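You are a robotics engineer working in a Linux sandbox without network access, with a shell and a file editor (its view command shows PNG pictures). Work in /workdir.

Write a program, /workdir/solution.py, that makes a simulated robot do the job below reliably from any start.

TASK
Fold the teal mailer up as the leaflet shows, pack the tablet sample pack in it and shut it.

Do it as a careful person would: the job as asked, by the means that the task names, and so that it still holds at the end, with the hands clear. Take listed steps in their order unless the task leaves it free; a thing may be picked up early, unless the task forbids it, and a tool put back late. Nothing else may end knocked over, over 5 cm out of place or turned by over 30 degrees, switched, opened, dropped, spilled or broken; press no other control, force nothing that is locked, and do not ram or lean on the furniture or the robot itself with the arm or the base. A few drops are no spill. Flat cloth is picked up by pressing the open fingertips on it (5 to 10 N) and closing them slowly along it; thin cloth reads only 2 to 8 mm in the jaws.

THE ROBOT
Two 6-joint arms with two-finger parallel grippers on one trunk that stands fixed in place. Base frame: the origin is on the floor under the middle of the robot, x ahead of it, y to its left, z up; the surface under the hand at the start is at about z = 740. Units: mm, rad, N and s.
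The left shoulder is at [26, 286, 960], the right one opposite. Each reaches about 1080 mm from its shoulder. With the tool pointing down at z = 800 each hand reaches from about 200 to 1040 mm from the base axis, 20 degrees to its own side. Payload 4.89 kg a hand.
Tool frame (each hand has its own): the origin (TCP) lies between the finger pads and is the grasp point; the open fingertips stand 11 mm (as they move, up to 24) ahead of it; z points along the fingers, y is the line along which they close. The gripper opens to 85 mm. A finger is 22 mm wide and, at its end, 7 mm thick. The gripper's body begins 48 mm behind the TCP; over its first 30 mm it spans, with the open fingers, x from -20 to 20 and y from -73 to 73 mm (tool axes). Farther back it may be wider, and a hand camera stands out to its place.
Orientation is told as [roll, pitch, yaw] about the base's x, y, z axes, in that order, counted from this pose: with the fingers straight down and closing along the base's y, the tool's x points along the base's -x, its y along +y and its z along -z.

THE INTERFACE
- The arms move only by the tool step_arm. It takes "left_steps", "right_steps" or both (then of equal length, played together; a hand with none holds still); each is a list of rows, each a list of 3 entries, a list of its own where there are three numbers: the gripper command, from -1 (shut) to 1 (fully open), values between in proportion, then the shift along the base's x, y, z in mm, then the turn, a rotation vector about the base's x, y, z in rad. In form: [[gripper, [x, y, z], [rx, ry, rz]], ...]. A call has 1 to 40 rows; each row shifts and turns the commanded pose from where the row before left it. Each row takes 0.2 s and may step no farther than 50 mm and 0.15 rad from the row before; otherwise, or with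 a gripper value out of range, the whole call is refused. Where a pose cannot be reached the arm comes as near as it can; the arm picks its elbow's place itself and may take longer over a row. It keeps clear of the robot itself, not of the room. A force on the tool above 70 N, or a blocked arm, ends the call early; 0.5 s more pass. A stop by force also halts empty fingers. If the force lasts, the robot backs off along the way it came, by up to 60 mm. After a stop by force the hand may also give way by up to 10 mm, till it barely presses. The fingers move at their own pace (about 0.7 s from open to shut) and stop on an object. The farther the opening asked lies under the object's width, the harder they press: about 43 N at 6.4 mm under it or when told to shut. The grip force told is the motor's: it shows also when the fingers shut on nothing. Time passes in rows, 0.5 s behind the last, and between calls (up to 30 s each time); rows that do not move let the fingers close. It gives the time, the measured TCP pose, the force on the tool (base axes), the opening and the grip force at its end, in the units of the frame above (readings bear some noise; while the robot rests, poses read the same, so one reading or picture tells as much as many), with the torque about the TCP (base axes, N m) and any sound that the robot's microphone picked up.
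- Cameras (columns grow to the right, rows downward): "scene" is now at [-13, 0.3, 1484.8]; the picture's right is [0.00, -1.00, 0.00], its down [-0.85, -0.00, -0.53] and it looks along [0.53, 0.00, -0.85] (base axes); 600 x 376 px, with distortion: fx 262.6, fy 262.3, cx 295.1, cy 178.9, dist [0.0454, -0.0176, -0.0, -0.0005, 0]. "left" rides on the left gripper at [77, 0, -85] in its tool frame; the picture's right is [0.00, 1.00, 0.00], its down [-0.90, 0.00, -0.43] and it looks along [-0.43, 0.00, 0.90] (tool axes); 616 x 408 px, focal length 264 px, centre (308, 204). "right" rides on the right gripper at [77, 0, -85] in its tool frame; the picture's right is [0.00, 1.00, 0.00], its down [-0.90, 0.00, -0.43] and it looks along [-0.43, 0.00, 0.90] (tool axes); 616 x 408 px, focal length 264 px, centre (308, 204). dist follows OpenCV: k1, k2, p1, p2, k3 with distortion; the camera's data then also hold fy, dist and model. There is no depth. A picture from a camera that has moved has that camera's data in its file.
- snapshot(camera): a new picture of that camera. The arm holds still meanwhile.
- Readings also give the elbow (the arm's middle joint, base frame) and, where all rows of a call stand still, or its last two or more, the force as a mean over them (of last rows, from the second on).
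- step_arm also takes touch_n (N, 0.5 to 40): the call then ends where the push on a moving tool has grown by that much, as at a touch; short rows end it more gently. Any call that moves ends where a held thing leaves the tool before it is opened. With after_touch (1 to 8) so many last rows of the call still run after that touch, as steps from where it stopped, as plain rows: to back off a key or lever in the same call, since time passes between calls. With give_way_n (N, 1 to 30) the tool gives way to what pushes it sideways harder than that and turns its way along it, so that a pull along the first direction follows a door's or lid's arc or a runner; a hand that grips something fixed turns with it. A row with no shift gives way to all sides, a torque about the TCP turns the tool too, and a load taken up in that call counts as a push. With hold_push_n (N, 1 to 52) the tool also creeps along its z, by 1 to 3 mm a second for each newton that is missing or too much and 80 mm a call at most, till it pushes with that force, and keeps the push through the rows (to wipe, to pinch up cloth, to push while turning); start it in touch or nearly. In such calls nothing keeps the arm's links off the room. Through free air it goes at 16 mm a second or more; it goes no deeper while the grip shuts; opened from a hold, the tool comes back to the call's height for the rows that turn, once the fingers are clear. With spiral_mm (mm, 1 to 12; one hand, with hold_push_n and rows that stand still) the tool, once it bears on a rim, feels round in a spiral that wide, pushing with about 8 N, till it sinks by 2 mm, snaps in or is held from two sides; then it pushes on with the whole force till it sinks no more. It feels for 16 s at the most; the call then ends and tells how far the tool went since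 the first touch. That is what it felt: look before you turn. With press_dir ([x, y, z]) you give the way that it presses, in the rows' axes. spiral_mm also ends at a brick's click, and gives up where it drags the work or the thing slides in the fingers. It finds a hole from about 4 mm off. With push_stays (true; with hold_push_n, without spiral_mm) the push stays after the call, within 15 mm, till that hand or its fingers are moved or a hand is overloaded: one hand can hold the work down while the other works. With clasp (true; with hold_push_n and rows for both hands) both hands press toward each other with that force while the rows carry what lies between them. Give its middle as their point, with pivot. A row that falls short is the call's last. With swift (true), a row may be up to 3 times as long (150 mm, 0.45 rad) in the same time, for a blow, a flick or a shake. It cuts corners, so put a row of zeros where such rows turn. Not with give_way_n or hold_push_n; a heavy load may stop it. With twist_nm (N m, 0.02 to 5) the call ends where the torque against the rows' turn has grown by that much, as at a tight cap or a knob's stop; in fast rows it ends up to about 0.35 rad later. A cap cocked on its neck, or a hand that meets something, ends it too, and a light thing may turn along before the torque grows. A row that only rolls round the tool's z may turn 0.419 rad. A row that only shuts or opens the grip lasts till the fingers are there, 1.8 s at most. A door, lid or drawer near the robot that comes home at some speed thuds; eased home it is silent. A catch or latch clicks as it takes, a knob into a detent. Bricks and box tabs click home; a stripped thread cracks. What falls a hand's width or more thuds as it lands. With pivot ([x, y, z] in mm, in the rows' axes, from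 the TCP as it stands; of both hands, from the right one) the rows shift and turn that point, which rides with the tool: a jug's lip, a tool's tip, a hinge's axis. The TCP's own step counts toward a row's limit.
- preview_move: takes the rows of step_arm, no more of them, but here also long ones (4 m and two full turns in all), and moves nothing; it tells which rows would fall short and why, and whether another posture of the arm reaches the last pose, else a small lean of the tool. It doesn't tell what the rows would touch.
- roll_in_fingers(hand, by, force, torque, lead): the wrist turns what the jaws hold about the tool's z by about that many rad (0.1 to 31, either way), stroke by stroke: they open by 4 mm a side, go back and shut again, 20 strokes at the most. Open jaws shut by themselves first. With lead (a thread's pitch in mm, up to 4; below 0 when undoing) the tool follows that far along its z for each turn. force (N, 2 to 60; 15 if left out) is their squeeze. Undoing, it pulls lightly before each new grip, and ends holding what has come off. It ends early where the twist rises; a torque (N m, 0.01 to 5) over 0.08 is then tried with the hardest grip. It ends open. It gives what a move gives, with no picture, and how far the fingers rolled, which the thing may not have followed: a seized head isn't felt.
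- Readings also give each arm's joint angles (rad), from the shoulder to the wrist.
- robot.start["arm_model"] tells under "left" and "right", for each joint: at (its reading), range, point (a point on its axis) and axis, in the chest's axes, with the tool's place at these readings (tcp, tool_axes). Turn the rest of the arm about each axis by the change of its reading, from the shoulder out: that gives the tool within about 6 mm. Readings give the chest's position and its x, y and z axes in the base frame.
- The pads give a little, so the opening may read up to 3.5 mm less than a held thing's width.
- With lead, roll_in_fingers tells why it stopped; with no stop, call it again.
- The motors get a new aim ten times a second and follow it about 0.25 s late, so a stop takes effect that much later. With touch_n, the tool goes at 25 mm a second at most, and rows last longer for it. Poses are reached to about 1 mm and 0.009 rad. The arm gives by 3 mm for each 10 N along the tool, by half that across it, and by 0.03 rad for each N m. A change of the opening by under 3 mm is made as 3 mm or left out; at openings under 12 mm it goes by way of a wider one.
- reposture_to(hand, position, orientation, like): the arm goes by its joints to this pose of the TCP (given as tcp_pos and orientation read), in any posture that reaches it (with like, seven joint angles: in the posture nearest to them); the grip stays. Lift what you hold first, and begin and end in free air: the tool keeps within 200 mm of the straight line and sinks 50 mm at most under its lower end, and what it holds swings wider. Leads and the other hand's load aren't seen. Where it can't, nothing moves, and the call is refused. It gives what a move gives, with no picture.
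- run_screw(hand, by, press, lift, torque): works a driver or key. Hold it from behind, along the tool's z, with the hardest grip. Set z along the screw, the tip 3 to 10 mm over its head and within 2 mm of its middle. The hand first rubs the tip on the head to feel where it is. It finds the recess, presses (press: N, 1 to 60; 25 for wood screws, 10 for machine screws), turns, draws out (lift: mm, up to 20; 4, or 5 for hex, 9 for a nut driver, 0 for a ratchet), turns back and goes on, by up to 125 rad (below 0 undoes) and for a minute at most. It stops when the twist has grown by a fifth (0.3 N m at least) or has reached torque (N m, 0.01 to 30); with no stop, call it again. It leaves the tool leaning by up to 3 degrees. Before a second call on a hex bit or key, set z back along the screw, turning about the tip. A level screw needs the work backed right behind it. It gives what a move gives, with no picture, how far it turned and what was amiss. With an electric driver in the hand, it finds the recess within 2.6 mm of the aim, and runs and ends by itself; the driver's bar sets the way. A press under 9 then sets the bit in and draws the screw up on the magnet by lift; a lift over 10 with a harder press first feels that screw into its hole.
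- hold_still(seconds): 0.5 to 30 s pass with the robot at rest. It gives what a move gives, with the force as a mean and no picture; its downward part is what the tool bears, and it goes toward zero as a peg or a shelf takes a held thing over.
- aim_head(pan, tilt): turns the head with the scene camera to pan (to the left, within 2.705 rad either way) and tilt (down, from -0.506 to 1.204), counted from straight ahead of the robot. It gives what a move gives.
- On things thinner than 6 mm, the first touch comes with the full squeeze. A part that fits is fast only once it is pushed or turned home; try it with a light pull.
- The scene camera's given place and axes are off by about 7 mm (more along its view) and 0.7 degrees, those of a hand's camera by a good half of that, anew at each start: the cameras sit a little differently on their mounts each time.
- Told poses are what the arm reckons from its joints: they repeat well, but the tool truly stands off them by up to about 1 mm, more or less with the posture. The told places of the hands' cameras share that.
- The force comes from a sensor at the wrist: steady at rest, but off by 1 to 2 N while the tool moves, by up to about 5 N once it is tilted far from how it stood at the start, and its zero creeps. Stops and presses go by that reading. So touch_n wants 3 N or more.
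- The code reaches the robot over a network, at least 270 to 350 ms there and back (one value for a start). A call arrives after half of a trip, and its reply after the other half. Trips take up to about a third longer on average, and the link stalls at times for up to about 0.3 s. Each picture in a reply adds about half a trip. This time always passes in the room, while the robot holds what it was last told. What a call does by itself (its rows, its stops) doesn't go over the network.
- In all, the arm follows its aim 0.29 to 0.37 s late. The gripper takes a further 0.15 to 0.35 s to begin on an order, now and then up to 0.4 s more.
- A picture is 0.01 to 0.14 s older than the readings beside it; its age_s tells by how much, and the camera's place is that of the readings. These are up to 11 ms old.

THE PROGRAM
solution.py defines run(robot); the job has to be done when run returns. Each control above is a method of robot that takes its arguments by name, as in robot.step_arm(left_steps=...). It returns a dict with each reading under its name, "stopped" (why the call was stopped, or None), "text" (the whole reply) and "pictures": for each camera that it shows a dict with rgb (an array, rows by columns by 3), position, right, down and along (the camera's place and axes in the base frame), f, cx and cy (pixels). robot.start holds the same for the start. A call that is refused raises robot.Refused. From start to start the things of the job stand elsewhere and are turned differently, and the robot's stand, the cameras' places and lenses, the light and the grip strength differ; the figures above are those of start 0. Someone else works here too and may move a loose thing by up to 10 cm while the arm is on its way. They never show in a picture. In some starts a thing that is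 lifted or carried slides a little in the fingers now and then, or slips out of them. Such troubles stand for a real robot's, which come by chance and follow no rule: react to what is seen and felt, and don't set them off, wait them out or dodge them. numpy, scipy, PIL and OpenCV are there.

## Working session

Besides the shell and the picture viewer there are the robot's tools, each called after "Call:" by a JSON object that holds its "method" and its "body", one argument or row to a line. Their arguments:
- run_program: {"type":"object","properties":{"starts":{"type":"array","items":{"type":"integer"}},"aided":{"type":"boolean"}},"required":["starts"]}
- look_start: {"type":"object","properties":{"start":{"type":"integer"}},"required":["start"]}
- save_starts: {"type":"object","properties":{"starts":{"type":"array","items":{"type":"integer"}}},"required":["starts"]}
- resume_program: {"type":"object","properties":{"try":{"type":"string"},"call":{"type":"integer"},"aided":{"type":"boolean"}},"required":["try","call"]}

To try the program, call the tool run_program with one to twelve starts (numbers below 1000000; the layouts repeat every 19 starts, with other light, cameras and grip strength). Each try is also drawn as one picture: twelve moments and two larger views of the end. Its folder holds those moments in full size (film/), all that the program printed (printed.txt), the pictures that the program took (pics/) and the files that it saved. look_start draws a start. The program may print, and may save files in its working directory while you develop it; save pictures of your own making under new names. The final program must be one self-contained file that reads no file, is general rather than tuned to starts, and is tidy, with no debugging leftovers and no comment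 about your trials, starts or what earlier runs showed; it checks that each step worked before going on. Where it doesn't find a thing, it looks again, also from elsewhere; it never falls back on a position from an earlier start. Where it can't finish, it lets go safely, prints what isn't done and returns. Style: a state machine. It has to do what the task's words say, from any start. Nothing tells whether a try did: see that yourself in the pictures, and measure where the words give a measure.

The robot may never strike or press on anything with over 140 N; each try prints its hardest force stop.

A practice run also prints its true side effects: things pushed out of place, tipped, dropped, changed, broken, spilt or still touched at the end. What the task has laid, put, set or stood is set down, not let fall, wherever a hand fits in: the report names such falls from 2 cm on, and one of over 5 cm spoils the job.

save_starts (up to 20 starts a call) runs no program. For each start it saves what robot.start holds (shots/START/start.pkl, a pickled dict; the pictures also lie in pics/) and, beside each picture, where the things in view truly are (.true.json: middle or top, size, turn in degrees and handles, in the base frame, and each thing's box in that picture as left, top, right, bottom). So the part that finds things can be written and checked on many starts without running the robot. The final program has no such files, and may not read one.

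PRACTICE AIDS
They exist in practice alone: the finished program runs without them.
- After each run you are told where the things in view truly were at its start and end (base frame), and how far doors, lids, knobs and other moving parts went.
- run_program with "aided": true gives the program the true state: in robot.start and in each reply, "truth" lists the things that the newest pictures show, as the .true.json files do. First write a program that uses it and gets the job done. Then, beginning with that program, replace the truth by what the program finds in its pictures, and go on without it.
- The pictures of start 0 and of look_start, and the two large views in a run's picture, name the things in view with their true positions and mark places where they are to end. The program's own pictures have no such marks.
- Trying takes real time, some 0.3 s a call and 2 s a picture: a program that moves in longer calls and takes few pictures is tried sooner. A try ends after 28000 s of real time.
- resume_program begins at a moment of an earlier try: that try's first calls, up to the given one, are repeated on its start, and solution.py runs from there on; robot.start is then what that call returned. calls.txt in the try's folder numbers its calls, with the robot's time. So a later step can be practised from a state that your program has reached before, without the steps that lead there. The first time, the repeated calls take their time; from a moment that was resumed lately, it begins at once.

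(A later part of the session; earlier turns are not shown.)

```bash
cd /workdir && ls && ls parts sim tmp runs && cat parts/motion.py
```

```text
build.py
lib0.py
parts
pics
runs
shots
sim
solution.py
start0
tmp
parts:
aid.py
folds.py
motion.py

runs:
002_start0
003_start0
004_start0
005_start0
006_start0
007_start0
008_start0
009_start0
010_start0
011_start0
012_start0
013_start0
014_start0
015_start1
015_start12
015_start7
015_start9
016_start0
016_start11
016_start2
016_start4
016_start7
016_start9
017_start0
018_start0
019_start0
020_start0
022_start0
022_start19
022_start38
022_start57
022_start76
022_start95
023_start19
024_start0
024_start19
024_start38
024_start57
025_start0

sim:
dev.py
local.py
t0.py
t1.py
t2.py
t3.py
t4.py

tmp:
a.png
b.png
c.png
common.py
e1.py
e2.py
e3.py
e4.py
e5.py
e6.py
e7.py
e8.py
ears.st
geo.py
o1.txt
o2.txt
o4.png
o5.png
o6.png
o7.png
o8.png
oraw4.png
oraw5.png
oraw6.png
oraw7.png
oraw8.png
ortho.py
show.sh
sides.st
st.py
state.py
top.py
tuck.st
walls.st
wings.st
import re
from collections import namedtuple

import cv2
import numpy as np
from scipy.spatial.transform import Rotation

HANDS = ("left", "right")
X, Y, Z = np.eye(3)
TOOL_DOWN = np.diag([-1.0, 1.0, -1.0])
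OPEN = 85.0
STIFFNESS = 2.3            # N for each mm that a hand is told to go into a surface
FAST, STEADY, SLOW, CREEP = 50.0, 20.0, 8.0, 3.0   # mm a row


class Trouble(Exception):
    """A step did not go as planned."""


def sin(degrees):
    return np.sin(np.radians(degrees))


def cos(degrees):
    return np.cos(np.radians(degrees))


def vec(*values):
    return np.array(values, float)


def unit(v):
    return np.asarray(v, float) / np.linalg.norm(v)


def turn(axis, degrees):
    return cv2.Rodrigues(np.radians(degrees) * np.asarray(axis, float))[0]


def wrap(degrees):
    return (degrees + 180.0) % 360.0 - 180.0


def steps(first, last, most):
    """Evenly spaced values from first to last, no farther apart than most."""
    return np.linspace(first, last, int(np.ceil(abs(last - first) / most)) + 1)


def leaning(toward, degrees):
    """The direction of a tool that points down with its wrist leaning toward a side."""
    return -sin(degrees) * unit(toward) - cos(degrees) * Z


def fingertip_reach(opening):
    """How far the fingertips stand ahead of the TCP."""
    return np.sqrt(57.5 ** 2 - (opening / 2 - 5.7) ** 2) - 33.6


Pose = namedtuple("Pose", "tcp axes opening pace")


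class Frame:
    """An upright frame on the table; poses of the hands are given in it."""

    def __init__(self, origin, yaw):
        self.origin, self.yaw, self.axes = np.array(origin, float), wrap(yaw), turn(Z, yaw)

    def point(self, local):
        return self.origin + np.asarray(local, float) @ self.axes.T

    def local(self, point):
        return (np.asarray(point, float) - self.origin) @ self.axes

    def tips(self, point, along, camera, opening=0.0, pace=FAST, finger=None, against=None):
        """The pose with the middle between the fingertips at point.

        finger: the pad's end of the finger on that side is at point instead.
        against: the shut fingertips touch a surface with this normal at point.
        """
        z = unit(along)
        x = unit(camera - z * np.dot(camera, z))
        y = np.cross(z, x)
        tip = np.array(point, float)
        if finger is not None:
            tip -= y * np.sign(y @ finger) * opening / 2
        if against is not None:
            tip += against * (11 * abs(x @ against) + (7 + opening / 2) * abs(y @ against))
        tcp = self.point(tip - z * fingertip_reach(opening))
        return Pose(tcp, self.axes @ np.column_stack([x, y, z]), opening, pace)


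def shifted(pose, by, pace=None, opening=None):
    return Pose(pose.tcp + by, pose.axes, pose.opening if opening is None else opening, pace or pose.pace)


class Arms:
    """Turns lists of poses into rows of step_arm and keeps the commanded poses."""

    FREE_YAW = {"left": -30.0, "right": 30.0}   # the middle of each wrist's range

    def __init__(self, robot):
        self.robot, self.reading, self.pose = robot, robot.start, {}
        for hand in HANDS:
            self.pose[hand] = self.measured(hand)

    def measured(self, hand):
        axes = Rotation.from_euler("xyz", self.reading[hand + "_orientation"]).as_matrix() @ TOOL_DOWN
        return Pose(np.array(self.reading[hand + "_tcp_pos"], float), axes, min(OPEN, self.width(hand)), FAST)

    def width(self, hand):
        return self.reading[hand + "_gripper_width"]

    def force(self, hand):
        return np.array(self.reading[hand + "_contact_force"], float)

    def lean_and_yaw(self, hand, axes):
        """Splits an orientation into a lean from straight down and a yaw within the wrist's range."""
        axis = np.cross(-Z, axes[:, 2])
        lean = axis / max(np.linalg.norm(axis), 1e-9) * np.arccos(np.clip(-axes[2, 2], -1, 1))
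        flat = cv2.Rodrigues(-lean)[0] @ axes @ TOOL_DOWN
        middle = self.FREE_YAW[hand]
        return np.append(lean, np.radians(middle + wrap(np.degrees(np.arctan2(flat[1, 0], flat[0, 0])) - middle)))

    def refine(self, hand, way):
        """One pose for each row of the way."""
        poses, last = [], self.pose[hand]
        for pose in way:
            a, b = self.lean_and_yaw(hand, last.axes), self.lean_and_yaw(hand, pose.axes)
            count = max(1, np.linalg.norm(pose.tcp - last.tcp) / (pose.pace * 0.999), np.linalg.norm(b - a) / 0.149)
            for share in np.linspace(0, 1, int(np.ceil(count)) + 1)[1:]:
                angles = a + share * (b - a)
                axes = cv2.Rodrigues(angles[:3])[0] @ turn(Z, np.degrees(angles[3])) @ TOOL_DOWN
                poses.append(pose._replace(tcp=last.tcp + share * (pose.tcp - last.tcp), axes=axes))
            last = pose
        return poses

    def rows(self, hand, poses):
        rows = []
        for pose in poses:
            last, self.pose[hand] = self.pose[hand], pose
            rows.append([float(2 * pose.opening / OPEN - 1), (pose.tcp - last.tcp).tolist(),
                         Rotation.from_matrix(pose.axes @ last.axes.T).as_rotvec().tolist()])
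        return rows

    def move(self, ways, holding=None):
        """Plays the ways, {hand: poses}, together. holding names a hand that must keep its load."""
        left = {hand: self.refine(hand, ways.get(hand) or [self.pose[hand]]) for hand in HANDS}
        moving = list(ways)
        while any(left.values()):
            count = min(40, max(map(len, left.values())))
            poses = {hand: (own + (own[-1:] or [self.pose[hand]]) * count)[:count] for hand, own in left.items()}
            self.reading = self.robot.step_arm(**{hand + "_steps": self.rows(hand, poses[hand]) for hand in moving})
            stop = self.reading["stopped"]
            if not stop:
                left = {hand: own[count:] for hand, own in left.items()}
                continue
            row = re.search(r"row (\d+)", stop)
            done = int(row.group(1)) - 1 if row else count - 1
            for hand in HANDS:
                self.pose[hand] = self.measured(hand)._replace(opening=poses[hand][done].opening)
            if "left the tool" not in stop or holding and holding + " hand" in stop:
                raise Trouble(stop)
            left = {hand: self.refine(hand, left[hand][done:] or poses[hand][-1:]) for hand in HANDS}
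            moving = HANDS

    def wait(self, seconds):
        self.reading = self.robot.hold_still(seconds=seconds)
```

```bash
cd /workdir && cat parts/folds.py
```

```text
from motion import *

CARD = 2.8
HALF = CARD / 2
SIDE = {"left": -1, "right": 1}


def other(hand):
    return HANDS[hand == "left"]


class Flap:
    """A chain of panels that turns up from the table, in the mailer's frame."""

    def __init__(self, hinge, outward, *lengths):
        self.hinge, self.outward, self.lengths = vec(*hinge, HALF), vec(*outward), lengths

    def along(self, angle):
        return cos(angle) * self.outward + sin(angle) * Z

    def outer_normal(self, angle):
        return sin(angle) * self.outward - cos(angle) * Z

    def edge(self, *bends):
        """The free edge, on the outer face, with the creases bent by these angles."""
        angles = np.cumsum(bends)
        end = self.hinge + sum(length * self.along(a) for length, a in zip(self.lengths, angles))
        return end + HALF * self.outer_normal(angles[-1])


def between(keys, most):
    """Rows of numbers from key to key, so that none changes by more than most."""
    keys = np.array(keys, float)
    rows = [keys[0]]
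    for a, b in zip(keys, keys[1:]):
        rows += list(np.linspace(a, b, int(np.ceil(np.abs(b - a).max() / most)) + 1)[1:])
    return rows


class Folds:
    """The motions that fold the mailer; self.box is its frame."""

    def __init__(self, arms):
        self.arms, self.box = arms, None

    def log(self, tag):
        pass

    def over(self, hand, pose, height):
        """The way to a pose: up to this height over the table, across, and down."""
        level = self.box.origin[2] + height + 24
        now = self.arms.pose[hand]
        way = [shifted(now, Z * (level - now.tcp[2]), FAST)] if now.tcp[2] < level - 1 else []
        return way + [shifted(pose, Z * max(0.0, level - pose.tcp[2]), FAST), shifted(pose, 0, FAST)]

    def press(self, hand, spot, along, camera, force, height, opening=0.0):
        """The way to hold the blank down at a spot."""
        pose = self.box.tips(vec(*spot, CARD), along, camera, opening, against=Z)
        near = shifted(pose, 7 * Z)
        return self.over(hand, near, height) + [near, shifted(pose, -Z * force / STIFFNESS, CREEP + 1)]

    def lift_off(self, hand, height=40):
        return [shifted(self.arms.pose[hand], Z * height, STEADY)]

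    def edge_pad(self, flap, camera, point, pace):
        return self.box.tips(point, leaning(flap.outward, 6), camera, 40, pace, finger=flap.outward)

    def beside_edge(self, flap, camera):
        return self.edge_pad(flap, camera, flap.edge(0) + 7 * flap.outward + 7 * Z, FAST)

    def crease(self, hand, flap, camera, angle, push):
        """Bends a flat flap up by the friction of a pad on its edge, so that it stays off the table."""
        def pad(a, beyond, pace, lift=0.0):
            point = flap.hinge + (lift - HALF) * Z + (flap.lengths[0] + beyond) * flap.along(a)
            return self.edge_pad(flap, camera, point, pace)

        self.arms.move({hand: [pad(0, 7, CREEP)] + [pad(0, 7, CREEP, -3)] * 2})
        self.log('table')
        level = np.clip(self.arms.measured(hand).tcp[2] - pad(0, 7, CREEP).tcp[2], -3, 3) - 0.3
        self.arms.move({hand: [pad(0, 7, CREEP, level)] + [pad(0, -3, CREEP, level)] * 2})
        self.log('edge')
        edge = np.clip(self.box.axes @ flap.outward @ (self.arms.measured(hand).tcp - pad(0, 0, CREEP).tcp), -3, 5)
        self.log('%.1f %.1f' % (level, edge))
        way = [pad(0, edge - 0.7 * push, CREEP, level)] * 2
        for a in steps(0, angle, 330 / flap.lengths[0])[1:]:
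            way.append(pad(a, edge - push * min(1, 0.7 + a / angle), SLOW, level))
        self.arms.move({hand: way})
        self.log('creased')
        self.arms.move({hand: [shifted(pad(angle, 0, SLOW), self.box.axes @ flap.outward * 16), pad(angle / 2, 30, STEADY)]})

    def pusher(self, flap, camera, bends, overlap, lean, opening=0.0, pace=STEADY):
        """The pose whose inner finger bears the bent flap from outside, overlap from its edge."""
        slope = max(sum(bends), 90 - lean)
        corner = flap.edge(*bends) - overlap * flap.along(slope)
        tip = corner + 7 * flap.outer_normal(90 - lean)
        return self.box.tips(tip, leaning(flap.outward, lean), camera, opening, pace, finger=-flap.outward)

    def under_edge(self, flap, camera, bends, lean):
        """The way of the shut fingers to just under the raised edge of a flap."""
        edge = flap.edge(*bends) * vec(1, 1, 0) + 1.5 * Z
        def low(beyond, height, pace):
            return self.box.tips(edge + beyond * flap.outward + height * Z, leaning(flap.outward, lean), camera, 0, pace, against=Z)
        return [low(16, 16, STEADY), low(14, 0, SLOW), low(14, 0, SLOW)]

    def overfold(self, hand, wall, way, depth, seconds):
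        """Ends the way with a firm, lasting push on the wall, so that it stays upright afterwards."""
        push = -depth * self.box.axes @ wall.outer_normal(150)
        self.arms.move({hand: way + [shifted(way[-1], push, CREEP)]})
        self.log('over')
        self.arms.wait(seconds)
        self.log('held')

    DEPTH = 22

    def raise_front_wall(self, hand, camera):
        holder = other(hand)
        wall = Flap((28, -56.5), -Y, 55)
        self.arms.move({hand: self.over(hand, self.beside_edge(wall, camera), 80),
                        holder: self.press(holder, (22, 12), leaning(Y, 35), Y, 30, 80)})
        self.crease(hand, wall, camera, 48, 6)
        self.log('let go')
        way = self.under_edge(wall, camera, [16], 15)
        keys = [(16, 8, 15), (30, 13, 15), (90, 12, 15), (136, 11, 15)]
        way += [self.pusher(wall, camera, [a], overlap, lean, pace=12) for a, overlap, lean in between(keys, 12)]
        self.overfold(hand, wall, way, 12, 5)
        way = [self.pusher(wall, camera, [a], 10, 15) for a in (125, 105, 85, 65)]
        self.arms.move({hand: way + [shifted(way[-1], 50 * Z, FAST)]})
        self.arms.move({holder: self.lift_off(holder)})
        self.log('front up')

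    def aside(self, hand, height=150):
        """The pose in which a hand waits on its own side of the mailer."""
        out = SIDE[hand] * X
        return self.box.tips(200 * out - 20 * Y + height * Z, leaning(out, 25), -Y)

    def make_room(self, hand, height=100):
        return self.over(hand, self.aside(hand), height)

    def hold_base(self, hand, across, lean, force=28):
        out = SIDE[hand] * X
        return self.press(hand, (SIDE[hand] * across, -2), leaning(out - 0.6 * Y, lean), out - Y, force, 75)

    def wall_grip(self, hand, opening=0.0, height=26.0, pace=FAST, box=None, camera=None):
        """The pose of a hand on the front wall, on its own side of the notch."""
        out = SIDE[hand] * X
        return (box or self.box).tips(36 * out - 56.5 * Y + height * Z, -Z, out if camera is None else camera, opening, pace)

    def take_front_wall(self, hand, camera=None):
        """The way to grip the front wall from above."""
        def at(forward, opening, height, pace):
            return shifted(self.wall_grip(hand, opening, height, pace, camera=camera), self.box.axes @ Y * -forward)

        return self.over(hand, at(6, 50, 70, FAST), 90) + [at(4, 50, 26, STEADY)] + [at(0, 0, 26, SLOW)] * 5

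    def leave_front_wall(self, hand):
        pose = self.arms.pose[hand]
        rest = shifted(pose, Z * (self.wall_grip(hand).tcp[2] - pose.tcp[2]), SLOW)
        return [rest] + [shifted(rest, 0, opening=36)] * 3 + [shifted(rest, 62 * Z, STEADY, 36)]

    def pin(self, hand, force=16):
        """The pose in which the hand on the front wall presses the mailer on the table."""
        return shifted(self.wall_grip(hand), -Z * force / STIFFNESS, CREEP)

    def tilt(self, hand, pivot, angle):
        """The way in which the hand on the front wall tips the far side up about a line pivot from the middle."""
        grip, middle = self.wall_grip(hand, pace=SLOW), self.box.point(SIDE[hand] * pivot * X)
        turns = [turn(self.box.axes @ Y, SIDE[hand] * a) for a in steps(0, angle, 3)]
        return [grip._replace(tcp=middle + t @ (grip.tcp - middle), axes=t @ grip.axes) for t in turns]

    def carry(self, hand, camera, frames):
        """Slides the mailer through these frames by its front wall."""
        self.arms.move({hand: self.take_front_wall(hand, camera)})
        self.log('gripped')
        self.arms.move({hand: [self.wall_grip(hand, 0, 27, 30, box, camera) for box in frames]})
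        self.box = frames[-1]
        self.log('carried')

    def get_under(self, hand, under, pivot, angle):
        """The hand on the front wall tips the mailer up for the other one to reach under it; gives its way back."""
        beside = shifted(under, self.box.axes @ (35 * SIDE[hand] * X + 5 * Z), STEADY)
        tilt = self.tilt(other(hand), pivot, angle)
        self.arms.move({other(hand): tilt, hand: self.over(hand, shifted(beside, 25 * Z), 80) + [beside, shifted(under, 0, SLOW)]})
        self.log('tilted')
        return tilt[::-1]

    def raise_back_wall(self):
        hand, holder, camera = "right", "left", X
        side = Flap((77, 56.5), Y, 55, 134)
        chain = Flap((0, 56.5), Y, 55, 109.5, 47)
        wall = Flap((-20, 56.5), Y, 55)

        def bearing(back, lid, beside=0.0):
            """The lower finger of the open hand lies under the tuck flap's side edge."""
            slope, twist = back + lid, 0.5 * (back + lid)
            up, lengthwise = -side.outer_normal(twist), side.along(twist)
            along = -sin(57) * X - cos(57) * up
            edge = side.edge(back, lid) + 11 * sin(slope - twist) * side.outer_normal(slope)
            return self.box.tips(edge + 20 * along + beside * X, along, -lengthwise, 60, 30, finger=-up)

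        def along(keys):
            return [self.pusher(chain, camera, k[:3], *k[3:], pace=35) for k in between(keys, 10)]

        way = self.get_under(hand, bearing(3.2, 4.4), 126, 9) + self.leave_front_wall(holder)
        self.arms.move({holder: way})
        self.arms.move({holder: self.hold_base(holder, 5, 30, 32)})
        self.log('under')
        self.arms.move({hand: [bearing(*k) for k in between([(3.2, 4.4), (17, 13), (76, 11)], 8)]})
        self.log('raised')
        way = [bearing(*k) for k in between([(76, 11), (28, 0)], 12)] + [bearing(28, 0, 70), shifted(bearing(28, 0, 90), self.box.axes @ vec(0, 20, 50))]
        self.arms.move({hand: way})
        behind = self.pusher(chain, camera, [26, 0, 0], 5, 25)
        self.arms.move({hand: [shifted(behind, self.box.axes @ vec(110, 18, 20), FAST), shifted(behind, self.box.axes @ vec(0, 12, 0), FAST)],
                        holder: self.lift_off(holder, 30) + self.press(holder, (-180, 0), leaning(-X, 12), -X, 32, 70, 70)[1:]})
        self.log('hold')
        way = along([(26, 0, 0, 10, 25), (45, 4, 1, 20, 25), (76, 11, 3, 22, 25), (102, 11, 3, 22, 25)])
        behind = self.pusher(wall, camera, [102], 7, 28)
        way += [shifted(behind, self.box.axes @ vec(0, -10, 50)), behind]
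        way += [self.pusher(wall, camera, [a], 7, lean, pace=12) for a, lean in between([(106, 28), (136, 14)], 8)]
        self.overfold(hand, wall, way, self.DEPTH, 8)
        way = [self.pusher(wall, camera, [a], 7, lean) for a, lean in between([(136, 14), (105, 28), (95, 45)], 10)]
        way.append(shifted(way[-1], self.box.axes @ vec(0, 70, 30), FAST))
        self.arms.move({hand: way})
        self.log('back up')
        self.arms.move({hand: [shifted(way[-1], self.box.axes @ vec(230, 70, 60), FAST), self.aside(hand)],
                        holder: self.make_room(holder)})

    def ear_way(self, hand, end):
        """The way that swings an ear in; end is 1 for the back one and -1 for the front one."""
        out = SIDE[hand] * X

        def at(angle, gap=0.0, height=None, pace=14):
            normal = sin(angle) * out + cos(angle) * end * Y
            radius = np.interp(angle, [0, 60, 150], [42, 40, 34])
            height = np.interp(angle, [-30, 90, 150], [12, 20, 12]) if height is None else height
            point = 90 * out + 56.5 * end * Y + radius * (cos(angle) * out - sin(angle) * end * Y) + height * Z
            point += normal * (HALF + gap + 11 * abs(cos(angle)) + 5 * abs(sin(angle)))
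            return self.box.tips(point, leaning(out, 48), -Y, 0, pace)

        first = -36 if end > 0 else -12
        start = at(first, 12, pace=FAST)
        clear = shifted(start, self.box.axes @ (45 * out + 60 * Z))
        there = [clear, start] + [at(a) for a in steps(first, 154, 14)] + [at(154)] * 16
        back = [at(a, 0, 12, 25) for a in (130, 108, 86)] + [at(80, 45, 28, FAST)]
        return there, back

    def right_back_wall(self, hand):
        """Pushes the back wall upright again, so that its ears stay below the sides' tops."""
        out = SIDE[hand] * X

        def at(beside, behind, pace):
            return self.box.tips((76 + beside) * out + (56.5 + HALF + 11 + behind) * Y + 34 * Z, leaning(out + 0.3 * Y, 58), -Y, 0, pace)

        self.arms.move({hand: [at(110, 22, FAST), at(0, 20, STEADY), at(0, -2, SLOW)] + [at(0, -2, SLOW)] * 12})
        self.log('nudged')
        self.arms.move({hand: [at(0, 20, SLOW), at(110, 22, FAST)]})

    def hand_over(self, holder):
        """The holder takes the front wall, which the other hand leaves."""
        if self.arms.pose[other(holder)].opening == 0 and self.box.local(self.arms.pose[other(holder)].tcp)[2] < 60:
            self.arms.move({other(holder): self.leave_front_wall(other(holder)) + [self.aside(other(holder))]})
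        self.arms.move({holder: self.take_front_wall(holder) + [self.pin(holder)]})

    def fold_ears(self, hand):
        for end in (1, -1):
            there, back = self.ear_way(hand, end)
            self.arms.move({hand: there})
            self.log('ear')
            self.arms.move({hand: back})
        self.arms.move({hand: [self.aside(hand)]})
        self.log('ears')

    def span(self, first, second, camera, pace=STEADY):
        """The pose with a fingertip at each of two points, the tool square to them and to camera."""
        line = second - first
        along = unit(np.cross(camera, line))
        along *= -np.sign(along[2])
        return self.box.tips((first + second) / 2, along, camera, np.linalg.norm(line), pace)

    def roll_side(self, hand):
        holder, out, camera = other(hand), SIDE[hand] * X, -Y
        chain = Flap((93 * SIDE[hand], 0), out, 55, 7, 51.5)
        self.arms.move({holder: self.get_under(hand, self.pusher(chain, camera, (9.5, 2, 2), 18, 50), 100, 6) + [self.pin(holder, 20)]})
        self.log('under')
        keys = [(9.5, 2, 2, 18, 50), (18, 8, 7, 18, 50), (50, 8, 7, 16, 50), (90, 8, 7, 16, 40), (92, 40, 12, 16, 35)]
        self.arms.move({hand: [self.pusher(chain, camera, k[:3], *k[3:], pace=18) for k in between(keys, 9)]})
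        self.log('outer up')
        self.roll_inner_wall(hand)

    def roll_inner_wall(self, hand):
        """Rolls the inner wall over the ears, lets its tabs ride over the floor and seats them in their slots."""
        out, camera = SIDE[hand] * X, -Y
        chain = Flap((93 * SIDE[hand], 0), out, 55, 7, 51.5)

        def at(angle, radius, back, height):
            hinge = 93 * out + (55 + HALF) * Z + 7 * chain.along(90 + min(angle, 90))
            tip = hinge + radius * chain.along(90 + angle) + HALF * chain.outer_normal(90 + angle)
            return self.span(tip, (93 + HALF + back) * out + height * Z, camera, 12)

        def pinch(opening, height, pace=CREEP):
            return self.box.tips((93 + HALF - max(opening, 9.8) / 2) * out + height * Z, -Z, camera, opening, pace)

        keys = [(58, 28, 16, 58), (75, 20, 10, 46), (95, 18, 2, 38), (115, 22, 0, 32), (135, 34, 0, 24), (150, 46, 0, 14)]
        self.arms.move({hand: [at(*k) for k in between(keys, 10)]})
        self.log('rolled')
        self.arms.move({hand: [pinch(*k) for k in between([(29, 13), (13, 18)], 4)] + [pinch(9, 18)] * 4})
        self.log('pinched')
        self.arms.move({hand: [pinch(6, 18)] * 3 + [pinch(6, 11)] * 2})
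        self.log('seated')
        self.arms.move({hand: [pinch(9, 13)._replace(opening=30)] * 3 + [pinch(9, 75, STEADY)._replace(opening=30)]})
        self.log('side')
        self.arms.move({hand: self.make_room(hand)})

    def hold_wall(self, hand, force=22):
        """The way to hold the tray down by the top of a finished side."""
        out = SIDE[hand] * X
        pose = self.box.tips(97 * out - 18 * Y + 56.4 * Z, leaning(out, 22), out)
        near = shifted(pose, 8 * Z)
        push = self.box.axes @ leaning(out, 8) * force / STIFFNESS
        return self.over(hand, near, 90) + [near, shifted(pose, push, CREEP + 1)]

    def pack_grip(self, pack, camera, opening, height=0.0, pace=FAST):
        return pack.tips((0, 0, 14 + height), -Z, camera, opening, pace)

    def pick_pack(self, hand, pack, camera):
        way = self.over(hand, self.pack_grip(pack, camera, 80, 30), 110) + [self.pack_grip(pack, camera, 80, 0, SLOW)]
        self.arms.move({hand: way + [self.pack_grip(pack, camera, 40)] * 4 + [self.pack_grip(pack, camera, 40, 100, STEADY)]})
        self.log('picked')

    def put_pack_in(self, hand):
        out = SIDE[hand] * X

        def at(back, height, opening, pace):
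            return self.box.tips((0, back, CARD + 14 + height), leaning(-Y, 4), out, opening, pace)

        self.arms.move({other(hand): self.hold_wall(other(hand)), hand: [shifted(at(-50, 100, 40, 30), self.box.axes @ out * 150)]})
        self.arms.move({hand: [at(-50, 100, 40, 30), at(-35, 66, 40, STEADY), at(0, 60, 40, 12), at(1, 8, 40, 12), at(1, 1.5, 40, CREEP)]})
        self.log('down')
        self.arms.move({hand: [at(1, 1.5, 58, CREEP)] * 4 + [at(1, 20, 58, SLOW), at(-4, 45, 58, STEADY), at(-50, 75, 58, STEADY)]})
        self.log('packed')
        self.arms.move({hand: [self.aside(hand)]})

    def lid_axes(self, angle):
        """The lid's hinge, and the directions up along the lid and out of its inner face."""
        return vec(0, 56.5, 55 + HALF), cos(angle) * Z - sin(angle) * Y, -sin(angle) * Z - cos(angle) * Y

    def fold_wing(self, hand, lid):
        """Swings a wing in with the shut fingertips, low down, where the lid bears it."""
        out = SIDE[hand] * X
        hinge, up, front = self.lid_axes(lid)

        def at(angle, gap=0.0, pace=10):
            radius = np.interp(angle, [0, 90, 170], [25, 31, 30])
            normal = sin(angle) * out - cos(angle) * front
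            point = hinge + 82 * out + 40 * up + radius * (cos(angle) * out + sin(angle) * front)
            point += normal * (HALF + gap + 11 * abs(cos(angle)) + 3 * sin(angle))
            point += front * np.interp(angle, [0, 25, 90, 168], [0, 7, 0, -9])
            return self.box.tips(point, leaning(out, 62), -Y, 0, pace)

        start = at(0, 22, FAST)
        way = [shifted(start, self.box.axes @ (70 * out + 40 * Z)), start]
        self.arms.move({hand: way + [at(a) for a in steps(0, 90, 13)]})
        self.log('wing 90')
        self.arms.move({hand: [at(a) for a in steps(90, self.WING, 13)] + [at(self.WING)] * 20})
        self.log('wing over')
        way = [at(a, 0, 20) for a in (150, 125, 100)] + [at(90, 40, FAST)]
        self.arms.move({hand: way + [self.aside(hand)]})
        self.log('wing')

    WING = 168

    def fold_tuck(self, hand, lid):
        camera = SIDE[hand] * X

        def at(lid, tuck, opening, depth=14, pace=STEADY):
            hinge, up, _ = self.lid_axes(lid)
            along = self.lid_axes(lid + tuck)[1]
            return self.box.tips(hinge + 109.5 * up + depth * along, -along, camera, opening, pace)

        above = at(lid, 0, 70, 70, FAST)
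        self.arms.move({hand: self.over(hand, above, 240) + [at(lid, 0, 70)] + [at(lid, 0, 6)] * 4})
        self.log('forked')
        self.arms.move({hand: [at(*k, 6) for k in between([(lid, 0), (-12, 40), (-30, 75), (-32, 94)], 8)]})
        self.log('tuck over')
        way = [at(*k, 6) for k in between([(-32, 94), (-12, 48)], 8)]
        self.arms.move({hand: way + [at(-12, 48, 40)] * 3 + [at(-12, 48, 40, 70)]})
        self.log('tuck')

    def shut_lid(self, hand, lid):
        camera = SIDE[hand] * X

        def on_tuck(lid, tuck, radius=26):
            hinge, up, _ = self.lid_axes(lid)
            _, along, inner = self.lid_axes(lid + tuck)
            return hinge + 109.5 * up + radius * along - HALF * inner

        def on_lid(lid):
            hinge, up, inner = self.lid_axes(lid)
            return hinge + 85 * up - HALF * inner

        def pushing(tuck, opening, pace=SLOW):
            return self.box.tips(on_tuck(lid + 4, tuck), leaning(Y, 28 - lid), camera, opening, pace, finger=-Y)

        def both(lid):
            return self.span(on_tuck(lid, 114), on_lid(lid), camera, 14)

        def on_top(lid, lean, height=0.0, pace=SLOW):
            return self.box.tips(on_lid(lid) + height * Z, leaning(-Y, lean), camera, both(70).opening + 3, pace, finger=Y)

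        start = pushing(40, 50, FAST)
        way = [shifted(start, self.box.axes @ vec(0, -30, 70)), shifted(start, 30 * Z)]
        way += [pushing(a, 50) for a in steps(40, 114, 12)] + [both(lid + 8)] * 3
        self.arms.move({hand: way})
        self.log('cornered')
        self.arms.move({hand: [both(a) for a in steps(lid + 8, 71, 7)]})
        self.log('entered')
        self.arms.move({hand: [on_top(72, 30), on_top(73, 10), on_top(75, -8), on_top(84, -8), on_top(90, -8, -2, CREEP)]})
        self.log('down')
        self.arms.wait(4)
        self.arms.move({hand: [on_top(90, -8, 15, CREEP), on_top(90, -8, 80, STEADY)]})
        self.log('shut')
```

```bash
cd /workdir && cat parts/aid.py && cat tmp/common.py && cat tmp/e7.py && cat build.py && cat tmp/show.sh tmp/state.py
```

```text
from folds import *
import pickle
SH={'front wall':'F','back wall':'B','lid':'lid','tuck flap':'tuck'}
def short(n): return SH.get(n) or n[0].upper()+''.join(w[0] for w in n.split()[1:])
def note(*a):
    with open('log.txt','a') as f: print(*a,file=f)
class Aided(Folds):
    def __init__(s,robot): super().__init__(Arms(robot)); s.robot=robot; s.seen={}; s.states={}; s.look()
    def truth(s):
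        new={t['name']:t for t in s.arms.reading.get('truth',[])}; s.seen.update(new); M='teal mailer '
        if 'teal mailer' in new:
            R=turn(Z,new['teal mailer']['yaw']); flat=new['teal mailer']['tilt']<2
            def slope(n,sg):
                for side,k in(('left',1),('right',-1)):
                    if M+side+n in new:
                        a=k*np.array(new[M+side+n]['axis'])@R; return np.degrees(np.arctan2(a[2]*sg,a[1]))
            for n,e,sg in(('front wall',' front ear',-1),('back wall',' back ear',1)):
                if M+n not in new and flat and slope(e,sg) is not None: s.seen[M+n]={'now':slope(e,sg)}
            if M+'lid' not in new and flat and slope(' lid wing',1) is not None and M+'back wall' in s.seen: s.seen[M+'lid']={'now':wrap(slope(' lid wing',1)-s.seen[M+'back wall']['now'])}
        return s.seen
    def look(s):
        t=s.truth()['teal mailer']; s.box=Frame([*t['centre'][:2],740],t['yaw'])
    def angle(s,n): return s.truth().get('teal mailer '+n,{}).get('now',np.nan)
    def snap(s,cam,name=None):
        r=s.robot.snapshot(camera=cam); s.arms.reading['truth']=r['truth']; s.truth()
        if name: pickle.dump(r,open(name+'.pkl','wb'))
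    def log(s,tag):
        s.states[s.arms.reading['t']]=((s.box.origin,s.box.yaw),{h:tuple(p) for h,p in s.arms.pose.items()},s.seen); pickle.dump(s.states,open('states.pkl','wb'))
        a=s.arms; T=s.truth(); t=T['teal mailer']
        note('%5.1f %-9s'%(a.reading['t'],tag),*['%s%s e%.0f w%.0f'%(h[0],np.round(a.force(h)@s.box.axes).astype(int).tolist(),np.linalg.norm(a.pose[h].tcp-a.reading[h+'_tcp_pos']),a.width(h)) for h in HANDS],np.round(s.box.local(t['centre'])).astype(int).tolist(),round(wrap(t['yaw']-s.box.yaw)),t['tilt'],' '.join('%s=%.0f'%(short(k[12:]),v['now']) for k,v in sorted(T.items()) if abs(v.get('now',0))>1.5),*re.findall(r'(?i)(?:sound|click|thud|microphone)[^\n]{0,60}',a.reading['text']))
    def restore(s,state):
        b,p,seen=state; s.box=Frame(*b); s.arms.pose={h:Pose(np.array(q[0]),np.array(q[1]),*q[2:]) for h,q in p.items()}; s.seen={**seen,**s.seen}
def variant(robot): return [262.6,291.1,268.5,278.4,260.7,298.1,302.9,269.9,322.0,320.1,285.1,248.4].index(round(robot.start['pictures']['scene']['f'],1))
def path(a,b,n=None):
    ca,cb=a.point((0,45,0)),b.point((0,45,0)); d=wrap(b.yaw-a.yaw)
    n=int(max(abs(d)/6,np.linalg.norm(cb-ca)/25,1))+1
    return [Frame(ca+(cb-ca)*t-turn(Z,a.yaw+d*t)@vec(0,45,0),a.yaw+d*t) for t in np.linspace(0,1,n+1)[1:]]
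def getpack(j):
    j.snap('left'); T=j.truth()['tablet sample pack']; note('pack',T['centre'],T['yaw']); return Frame([*T['centre'][:2],740],T['yaw'])
def camera(pack): return max((X,-X),key=lambda c:-(pack.axes@c)@vec(cos(-30),sin(-30),0))
def pick(j,lift):
    a=j.arms
    for _ in range(3):
        pack=getpack(j); c=camera(pack); a.move({'left':j.over('left',j.pack_grip(pack,c,80,60),110)})
        again=getpack(j)
        if np.linalg.norm(again.origin-pack.origin)<3: break
    a.move({'left':[j.pack_grip(pack,c,80,25,STEADY),j.pack_grip(pack,c,80,0,SLOW)]+[j.pack_grip(pack,c,40)]*4+[j.pack_grip(pack,c,40,lift,STEADY)]}); j.log('picked')
    return c
def finish(j):
    a=j.arms
    lid=lambda: j.angle('lid')+j.angle('back wall')-90
    pick(j,12); j.put_pack_in('left'); j.snap('left'); note(j.truth()['tablet sample pack'])
    a.move({'right':j.make_room('right')})
    for h in HANDS:
        j.look(); j.hand_over(other(h)); j.snap(h); j.look(); j.fold_wing(h,lid())
    a.move({'left':j.leave_front_wall('left')+[j.aside('left')]}); j.snap('scene','wings_scene'); j.snap('left','wings_left'); j.look()
    a.move({'right':j.hold_wall('right')})
    j.fold_tuck('left',lid()); j.snap('scene','tuck_scene'); j.log('tuck'); j.shut_lid('left',lid())
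    a.move({h:j.make_room(h) for h in HANDS}); a.wait(3)
    j.snap('scene','shut_scene'); j.snap('left','shut_left'); j.log('end')
def path(a,b,n=None):
    ca,cb=a.point((0,45,0)),b.point((0,45,0)); d=wrap(b.yaw-a.yaw)
    n=int(max(abs(d)/6,np.linalg.norm(cb-ca)/25,1))+1
    return [Frame(ca+(cb-ca)*t-turn(Z,a.yaw+d*t)@vec(0,45,0),a.yaw+d*t) for t in np.linspace(0,1,n+1)[1:]]
def getpack(j):
    j.snap('left'); T=j.truth()['tablet sample pack']; note('pack',T['centre'],T['yaw']); return Frame([*T['centre'][:2],740],T['yaw'])
def camera(pack): return max((X,-X),key=lambda c:-(pack.axes@c)@vec(cos(-30),sin(-30),0))
def pick(j,lift):
    a=j.arms
    for _ in range(3):
        pack=getpack(j); c=camera(pack); a.move({'left':j.over('left',j.pack_grip(pack,c,80,60),110)})
        again=getpack(j)
        if np.linalg.norm(again.origin-pack.origin)<3: break
    a.move({'left':[j.pack_grip(pack,c,80,25,STEADY),j.pack_grip(pack,c,80,0,SLOW)]+[j.pack_grip(pack,c,40)]*4+[j.pack_grip(pack,c,40,lift,STEADY)]}); j.log('picked')
    return c
def finish(j):
    a=j.arms
    lid=lambda: j.angle('lid')+j.angle('back wall')-90
    pick(j,12); j.put_pack_in('left'); j.snap('left'); note(j.truth()['tablet sample pack'])
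    a.move({'right':j.make_room('right')})
    for h in HANDS:
        j.look(); j.hand_over(other(h)); j.snap(h); j.look(); j.fold_wing(h,lid())
    a.move({'left':j.leave_front_wall('left')+[j.aside('left')]}); j.snap('scene','wings_scene'); j.snap('left','wings_left'); j.look()
    a.move({'right':j.hold_wall('right')})
    j.fold_tuck('left',lid()); j.snap('scene','tuck_scene'); j.log('tuck'); j.shut_lid('left',lid())
    a.move({h:j.make_room(h) for h in HANDS}); a.wait(3)
    j.snap('scene','shut_scene'); j.snap('left','shut_left'); j.log('end')
def run(robot):
    j=Aided(robot); a=j.arms
    j.DEPTH,nudge=[(22,1),(20,1),(24,1),(22,0)][variant(robot)]; note(j.DEPTH,nudge)
    try:
        c=pick(j,12)
        park=Frame([640,170,740],180)
        a.move({'left':[j.pack_grip(park,X,40,12,30),j.pack_grip(park,X,40,0,CREEP)]+[j.pack_grip(park,X,75)]*3+[j.pack_grip(park,X,75,150)]})
        j.snap('scene'); j.look()
        j.raise_front_wall('right',X); j.look()
        a.move({'right':j.make_room('right')})
        j.carry('left',-X,path(j.box,Frame([430,-130,740],-90))); j.look()
        j.raise_back_wall(); j.snap('scene','walls_scene'); j.look()
        j.hand_over('left'); j.look(); j.fold_ears('right'); j.hand_over('right'); j.look(); j.fold_ears('left')
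        j.snap('left','ears_left'); j.log('ears')
        if nudge: j.right_back_wall('left')
        j.roll_side('left'); j.hand_over('left'); j.snap('right'); j.look(); j.roll_side('right')
        a.move({'left':j.leave_front_wall('left')+[j.aside('left')]})
        j.snap('scene','sides_scene'); j.snap('left','sides_left'); j.snap('right','sides_right'); j.log('sides')
        if min(j.angle('left outer wall'),j.angle('right outer wall'))>80: finish(j)
    except Trouble as e: note('TROUBLE',e); j.log('trouble')
import sys,re
out=[]
for f in sys.argv[1:]:
    s=open(f).read()
    s=re.sub(r'^from (motion|folds|vision|model|aid|job|plan) import \*\n','',s,flags=re.M)
    out.append(s.strip('\n'))
open('/workdir/solution.py','w').write('\n\n\n'.join(out)+'\n')
#!/bin/bash
# show.sh run start [from] : condensed log
sed -n "/${3:-.}/,\$p" /workdir/runs/$1_start$2/log.txt | sed 's/ e[0-9]* / /g; s/, /,/g' | cut -c1-${4:-200}
import pickle,sys,numpy as np
st=pickle.load(open('/workdir/runs/%s/states.pkl'%sys.argv[1],'rb')); t=float(sys.argv[2]); k=min(st,key=lambda a:abs(a-t))
def c(x):
    if isinstance(x,dict): return {k:c(v) for k,v in x.items()}
    if isinstance(x,(list,tuple,np.ndarray)): return [c(v) for v in x]
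    return x if isinstance(x,(str,type(None))) else float(x)
open('/workdir/tmp/st.py','w').write('STATE=%r\n'%c(st[k])); print(k)
```

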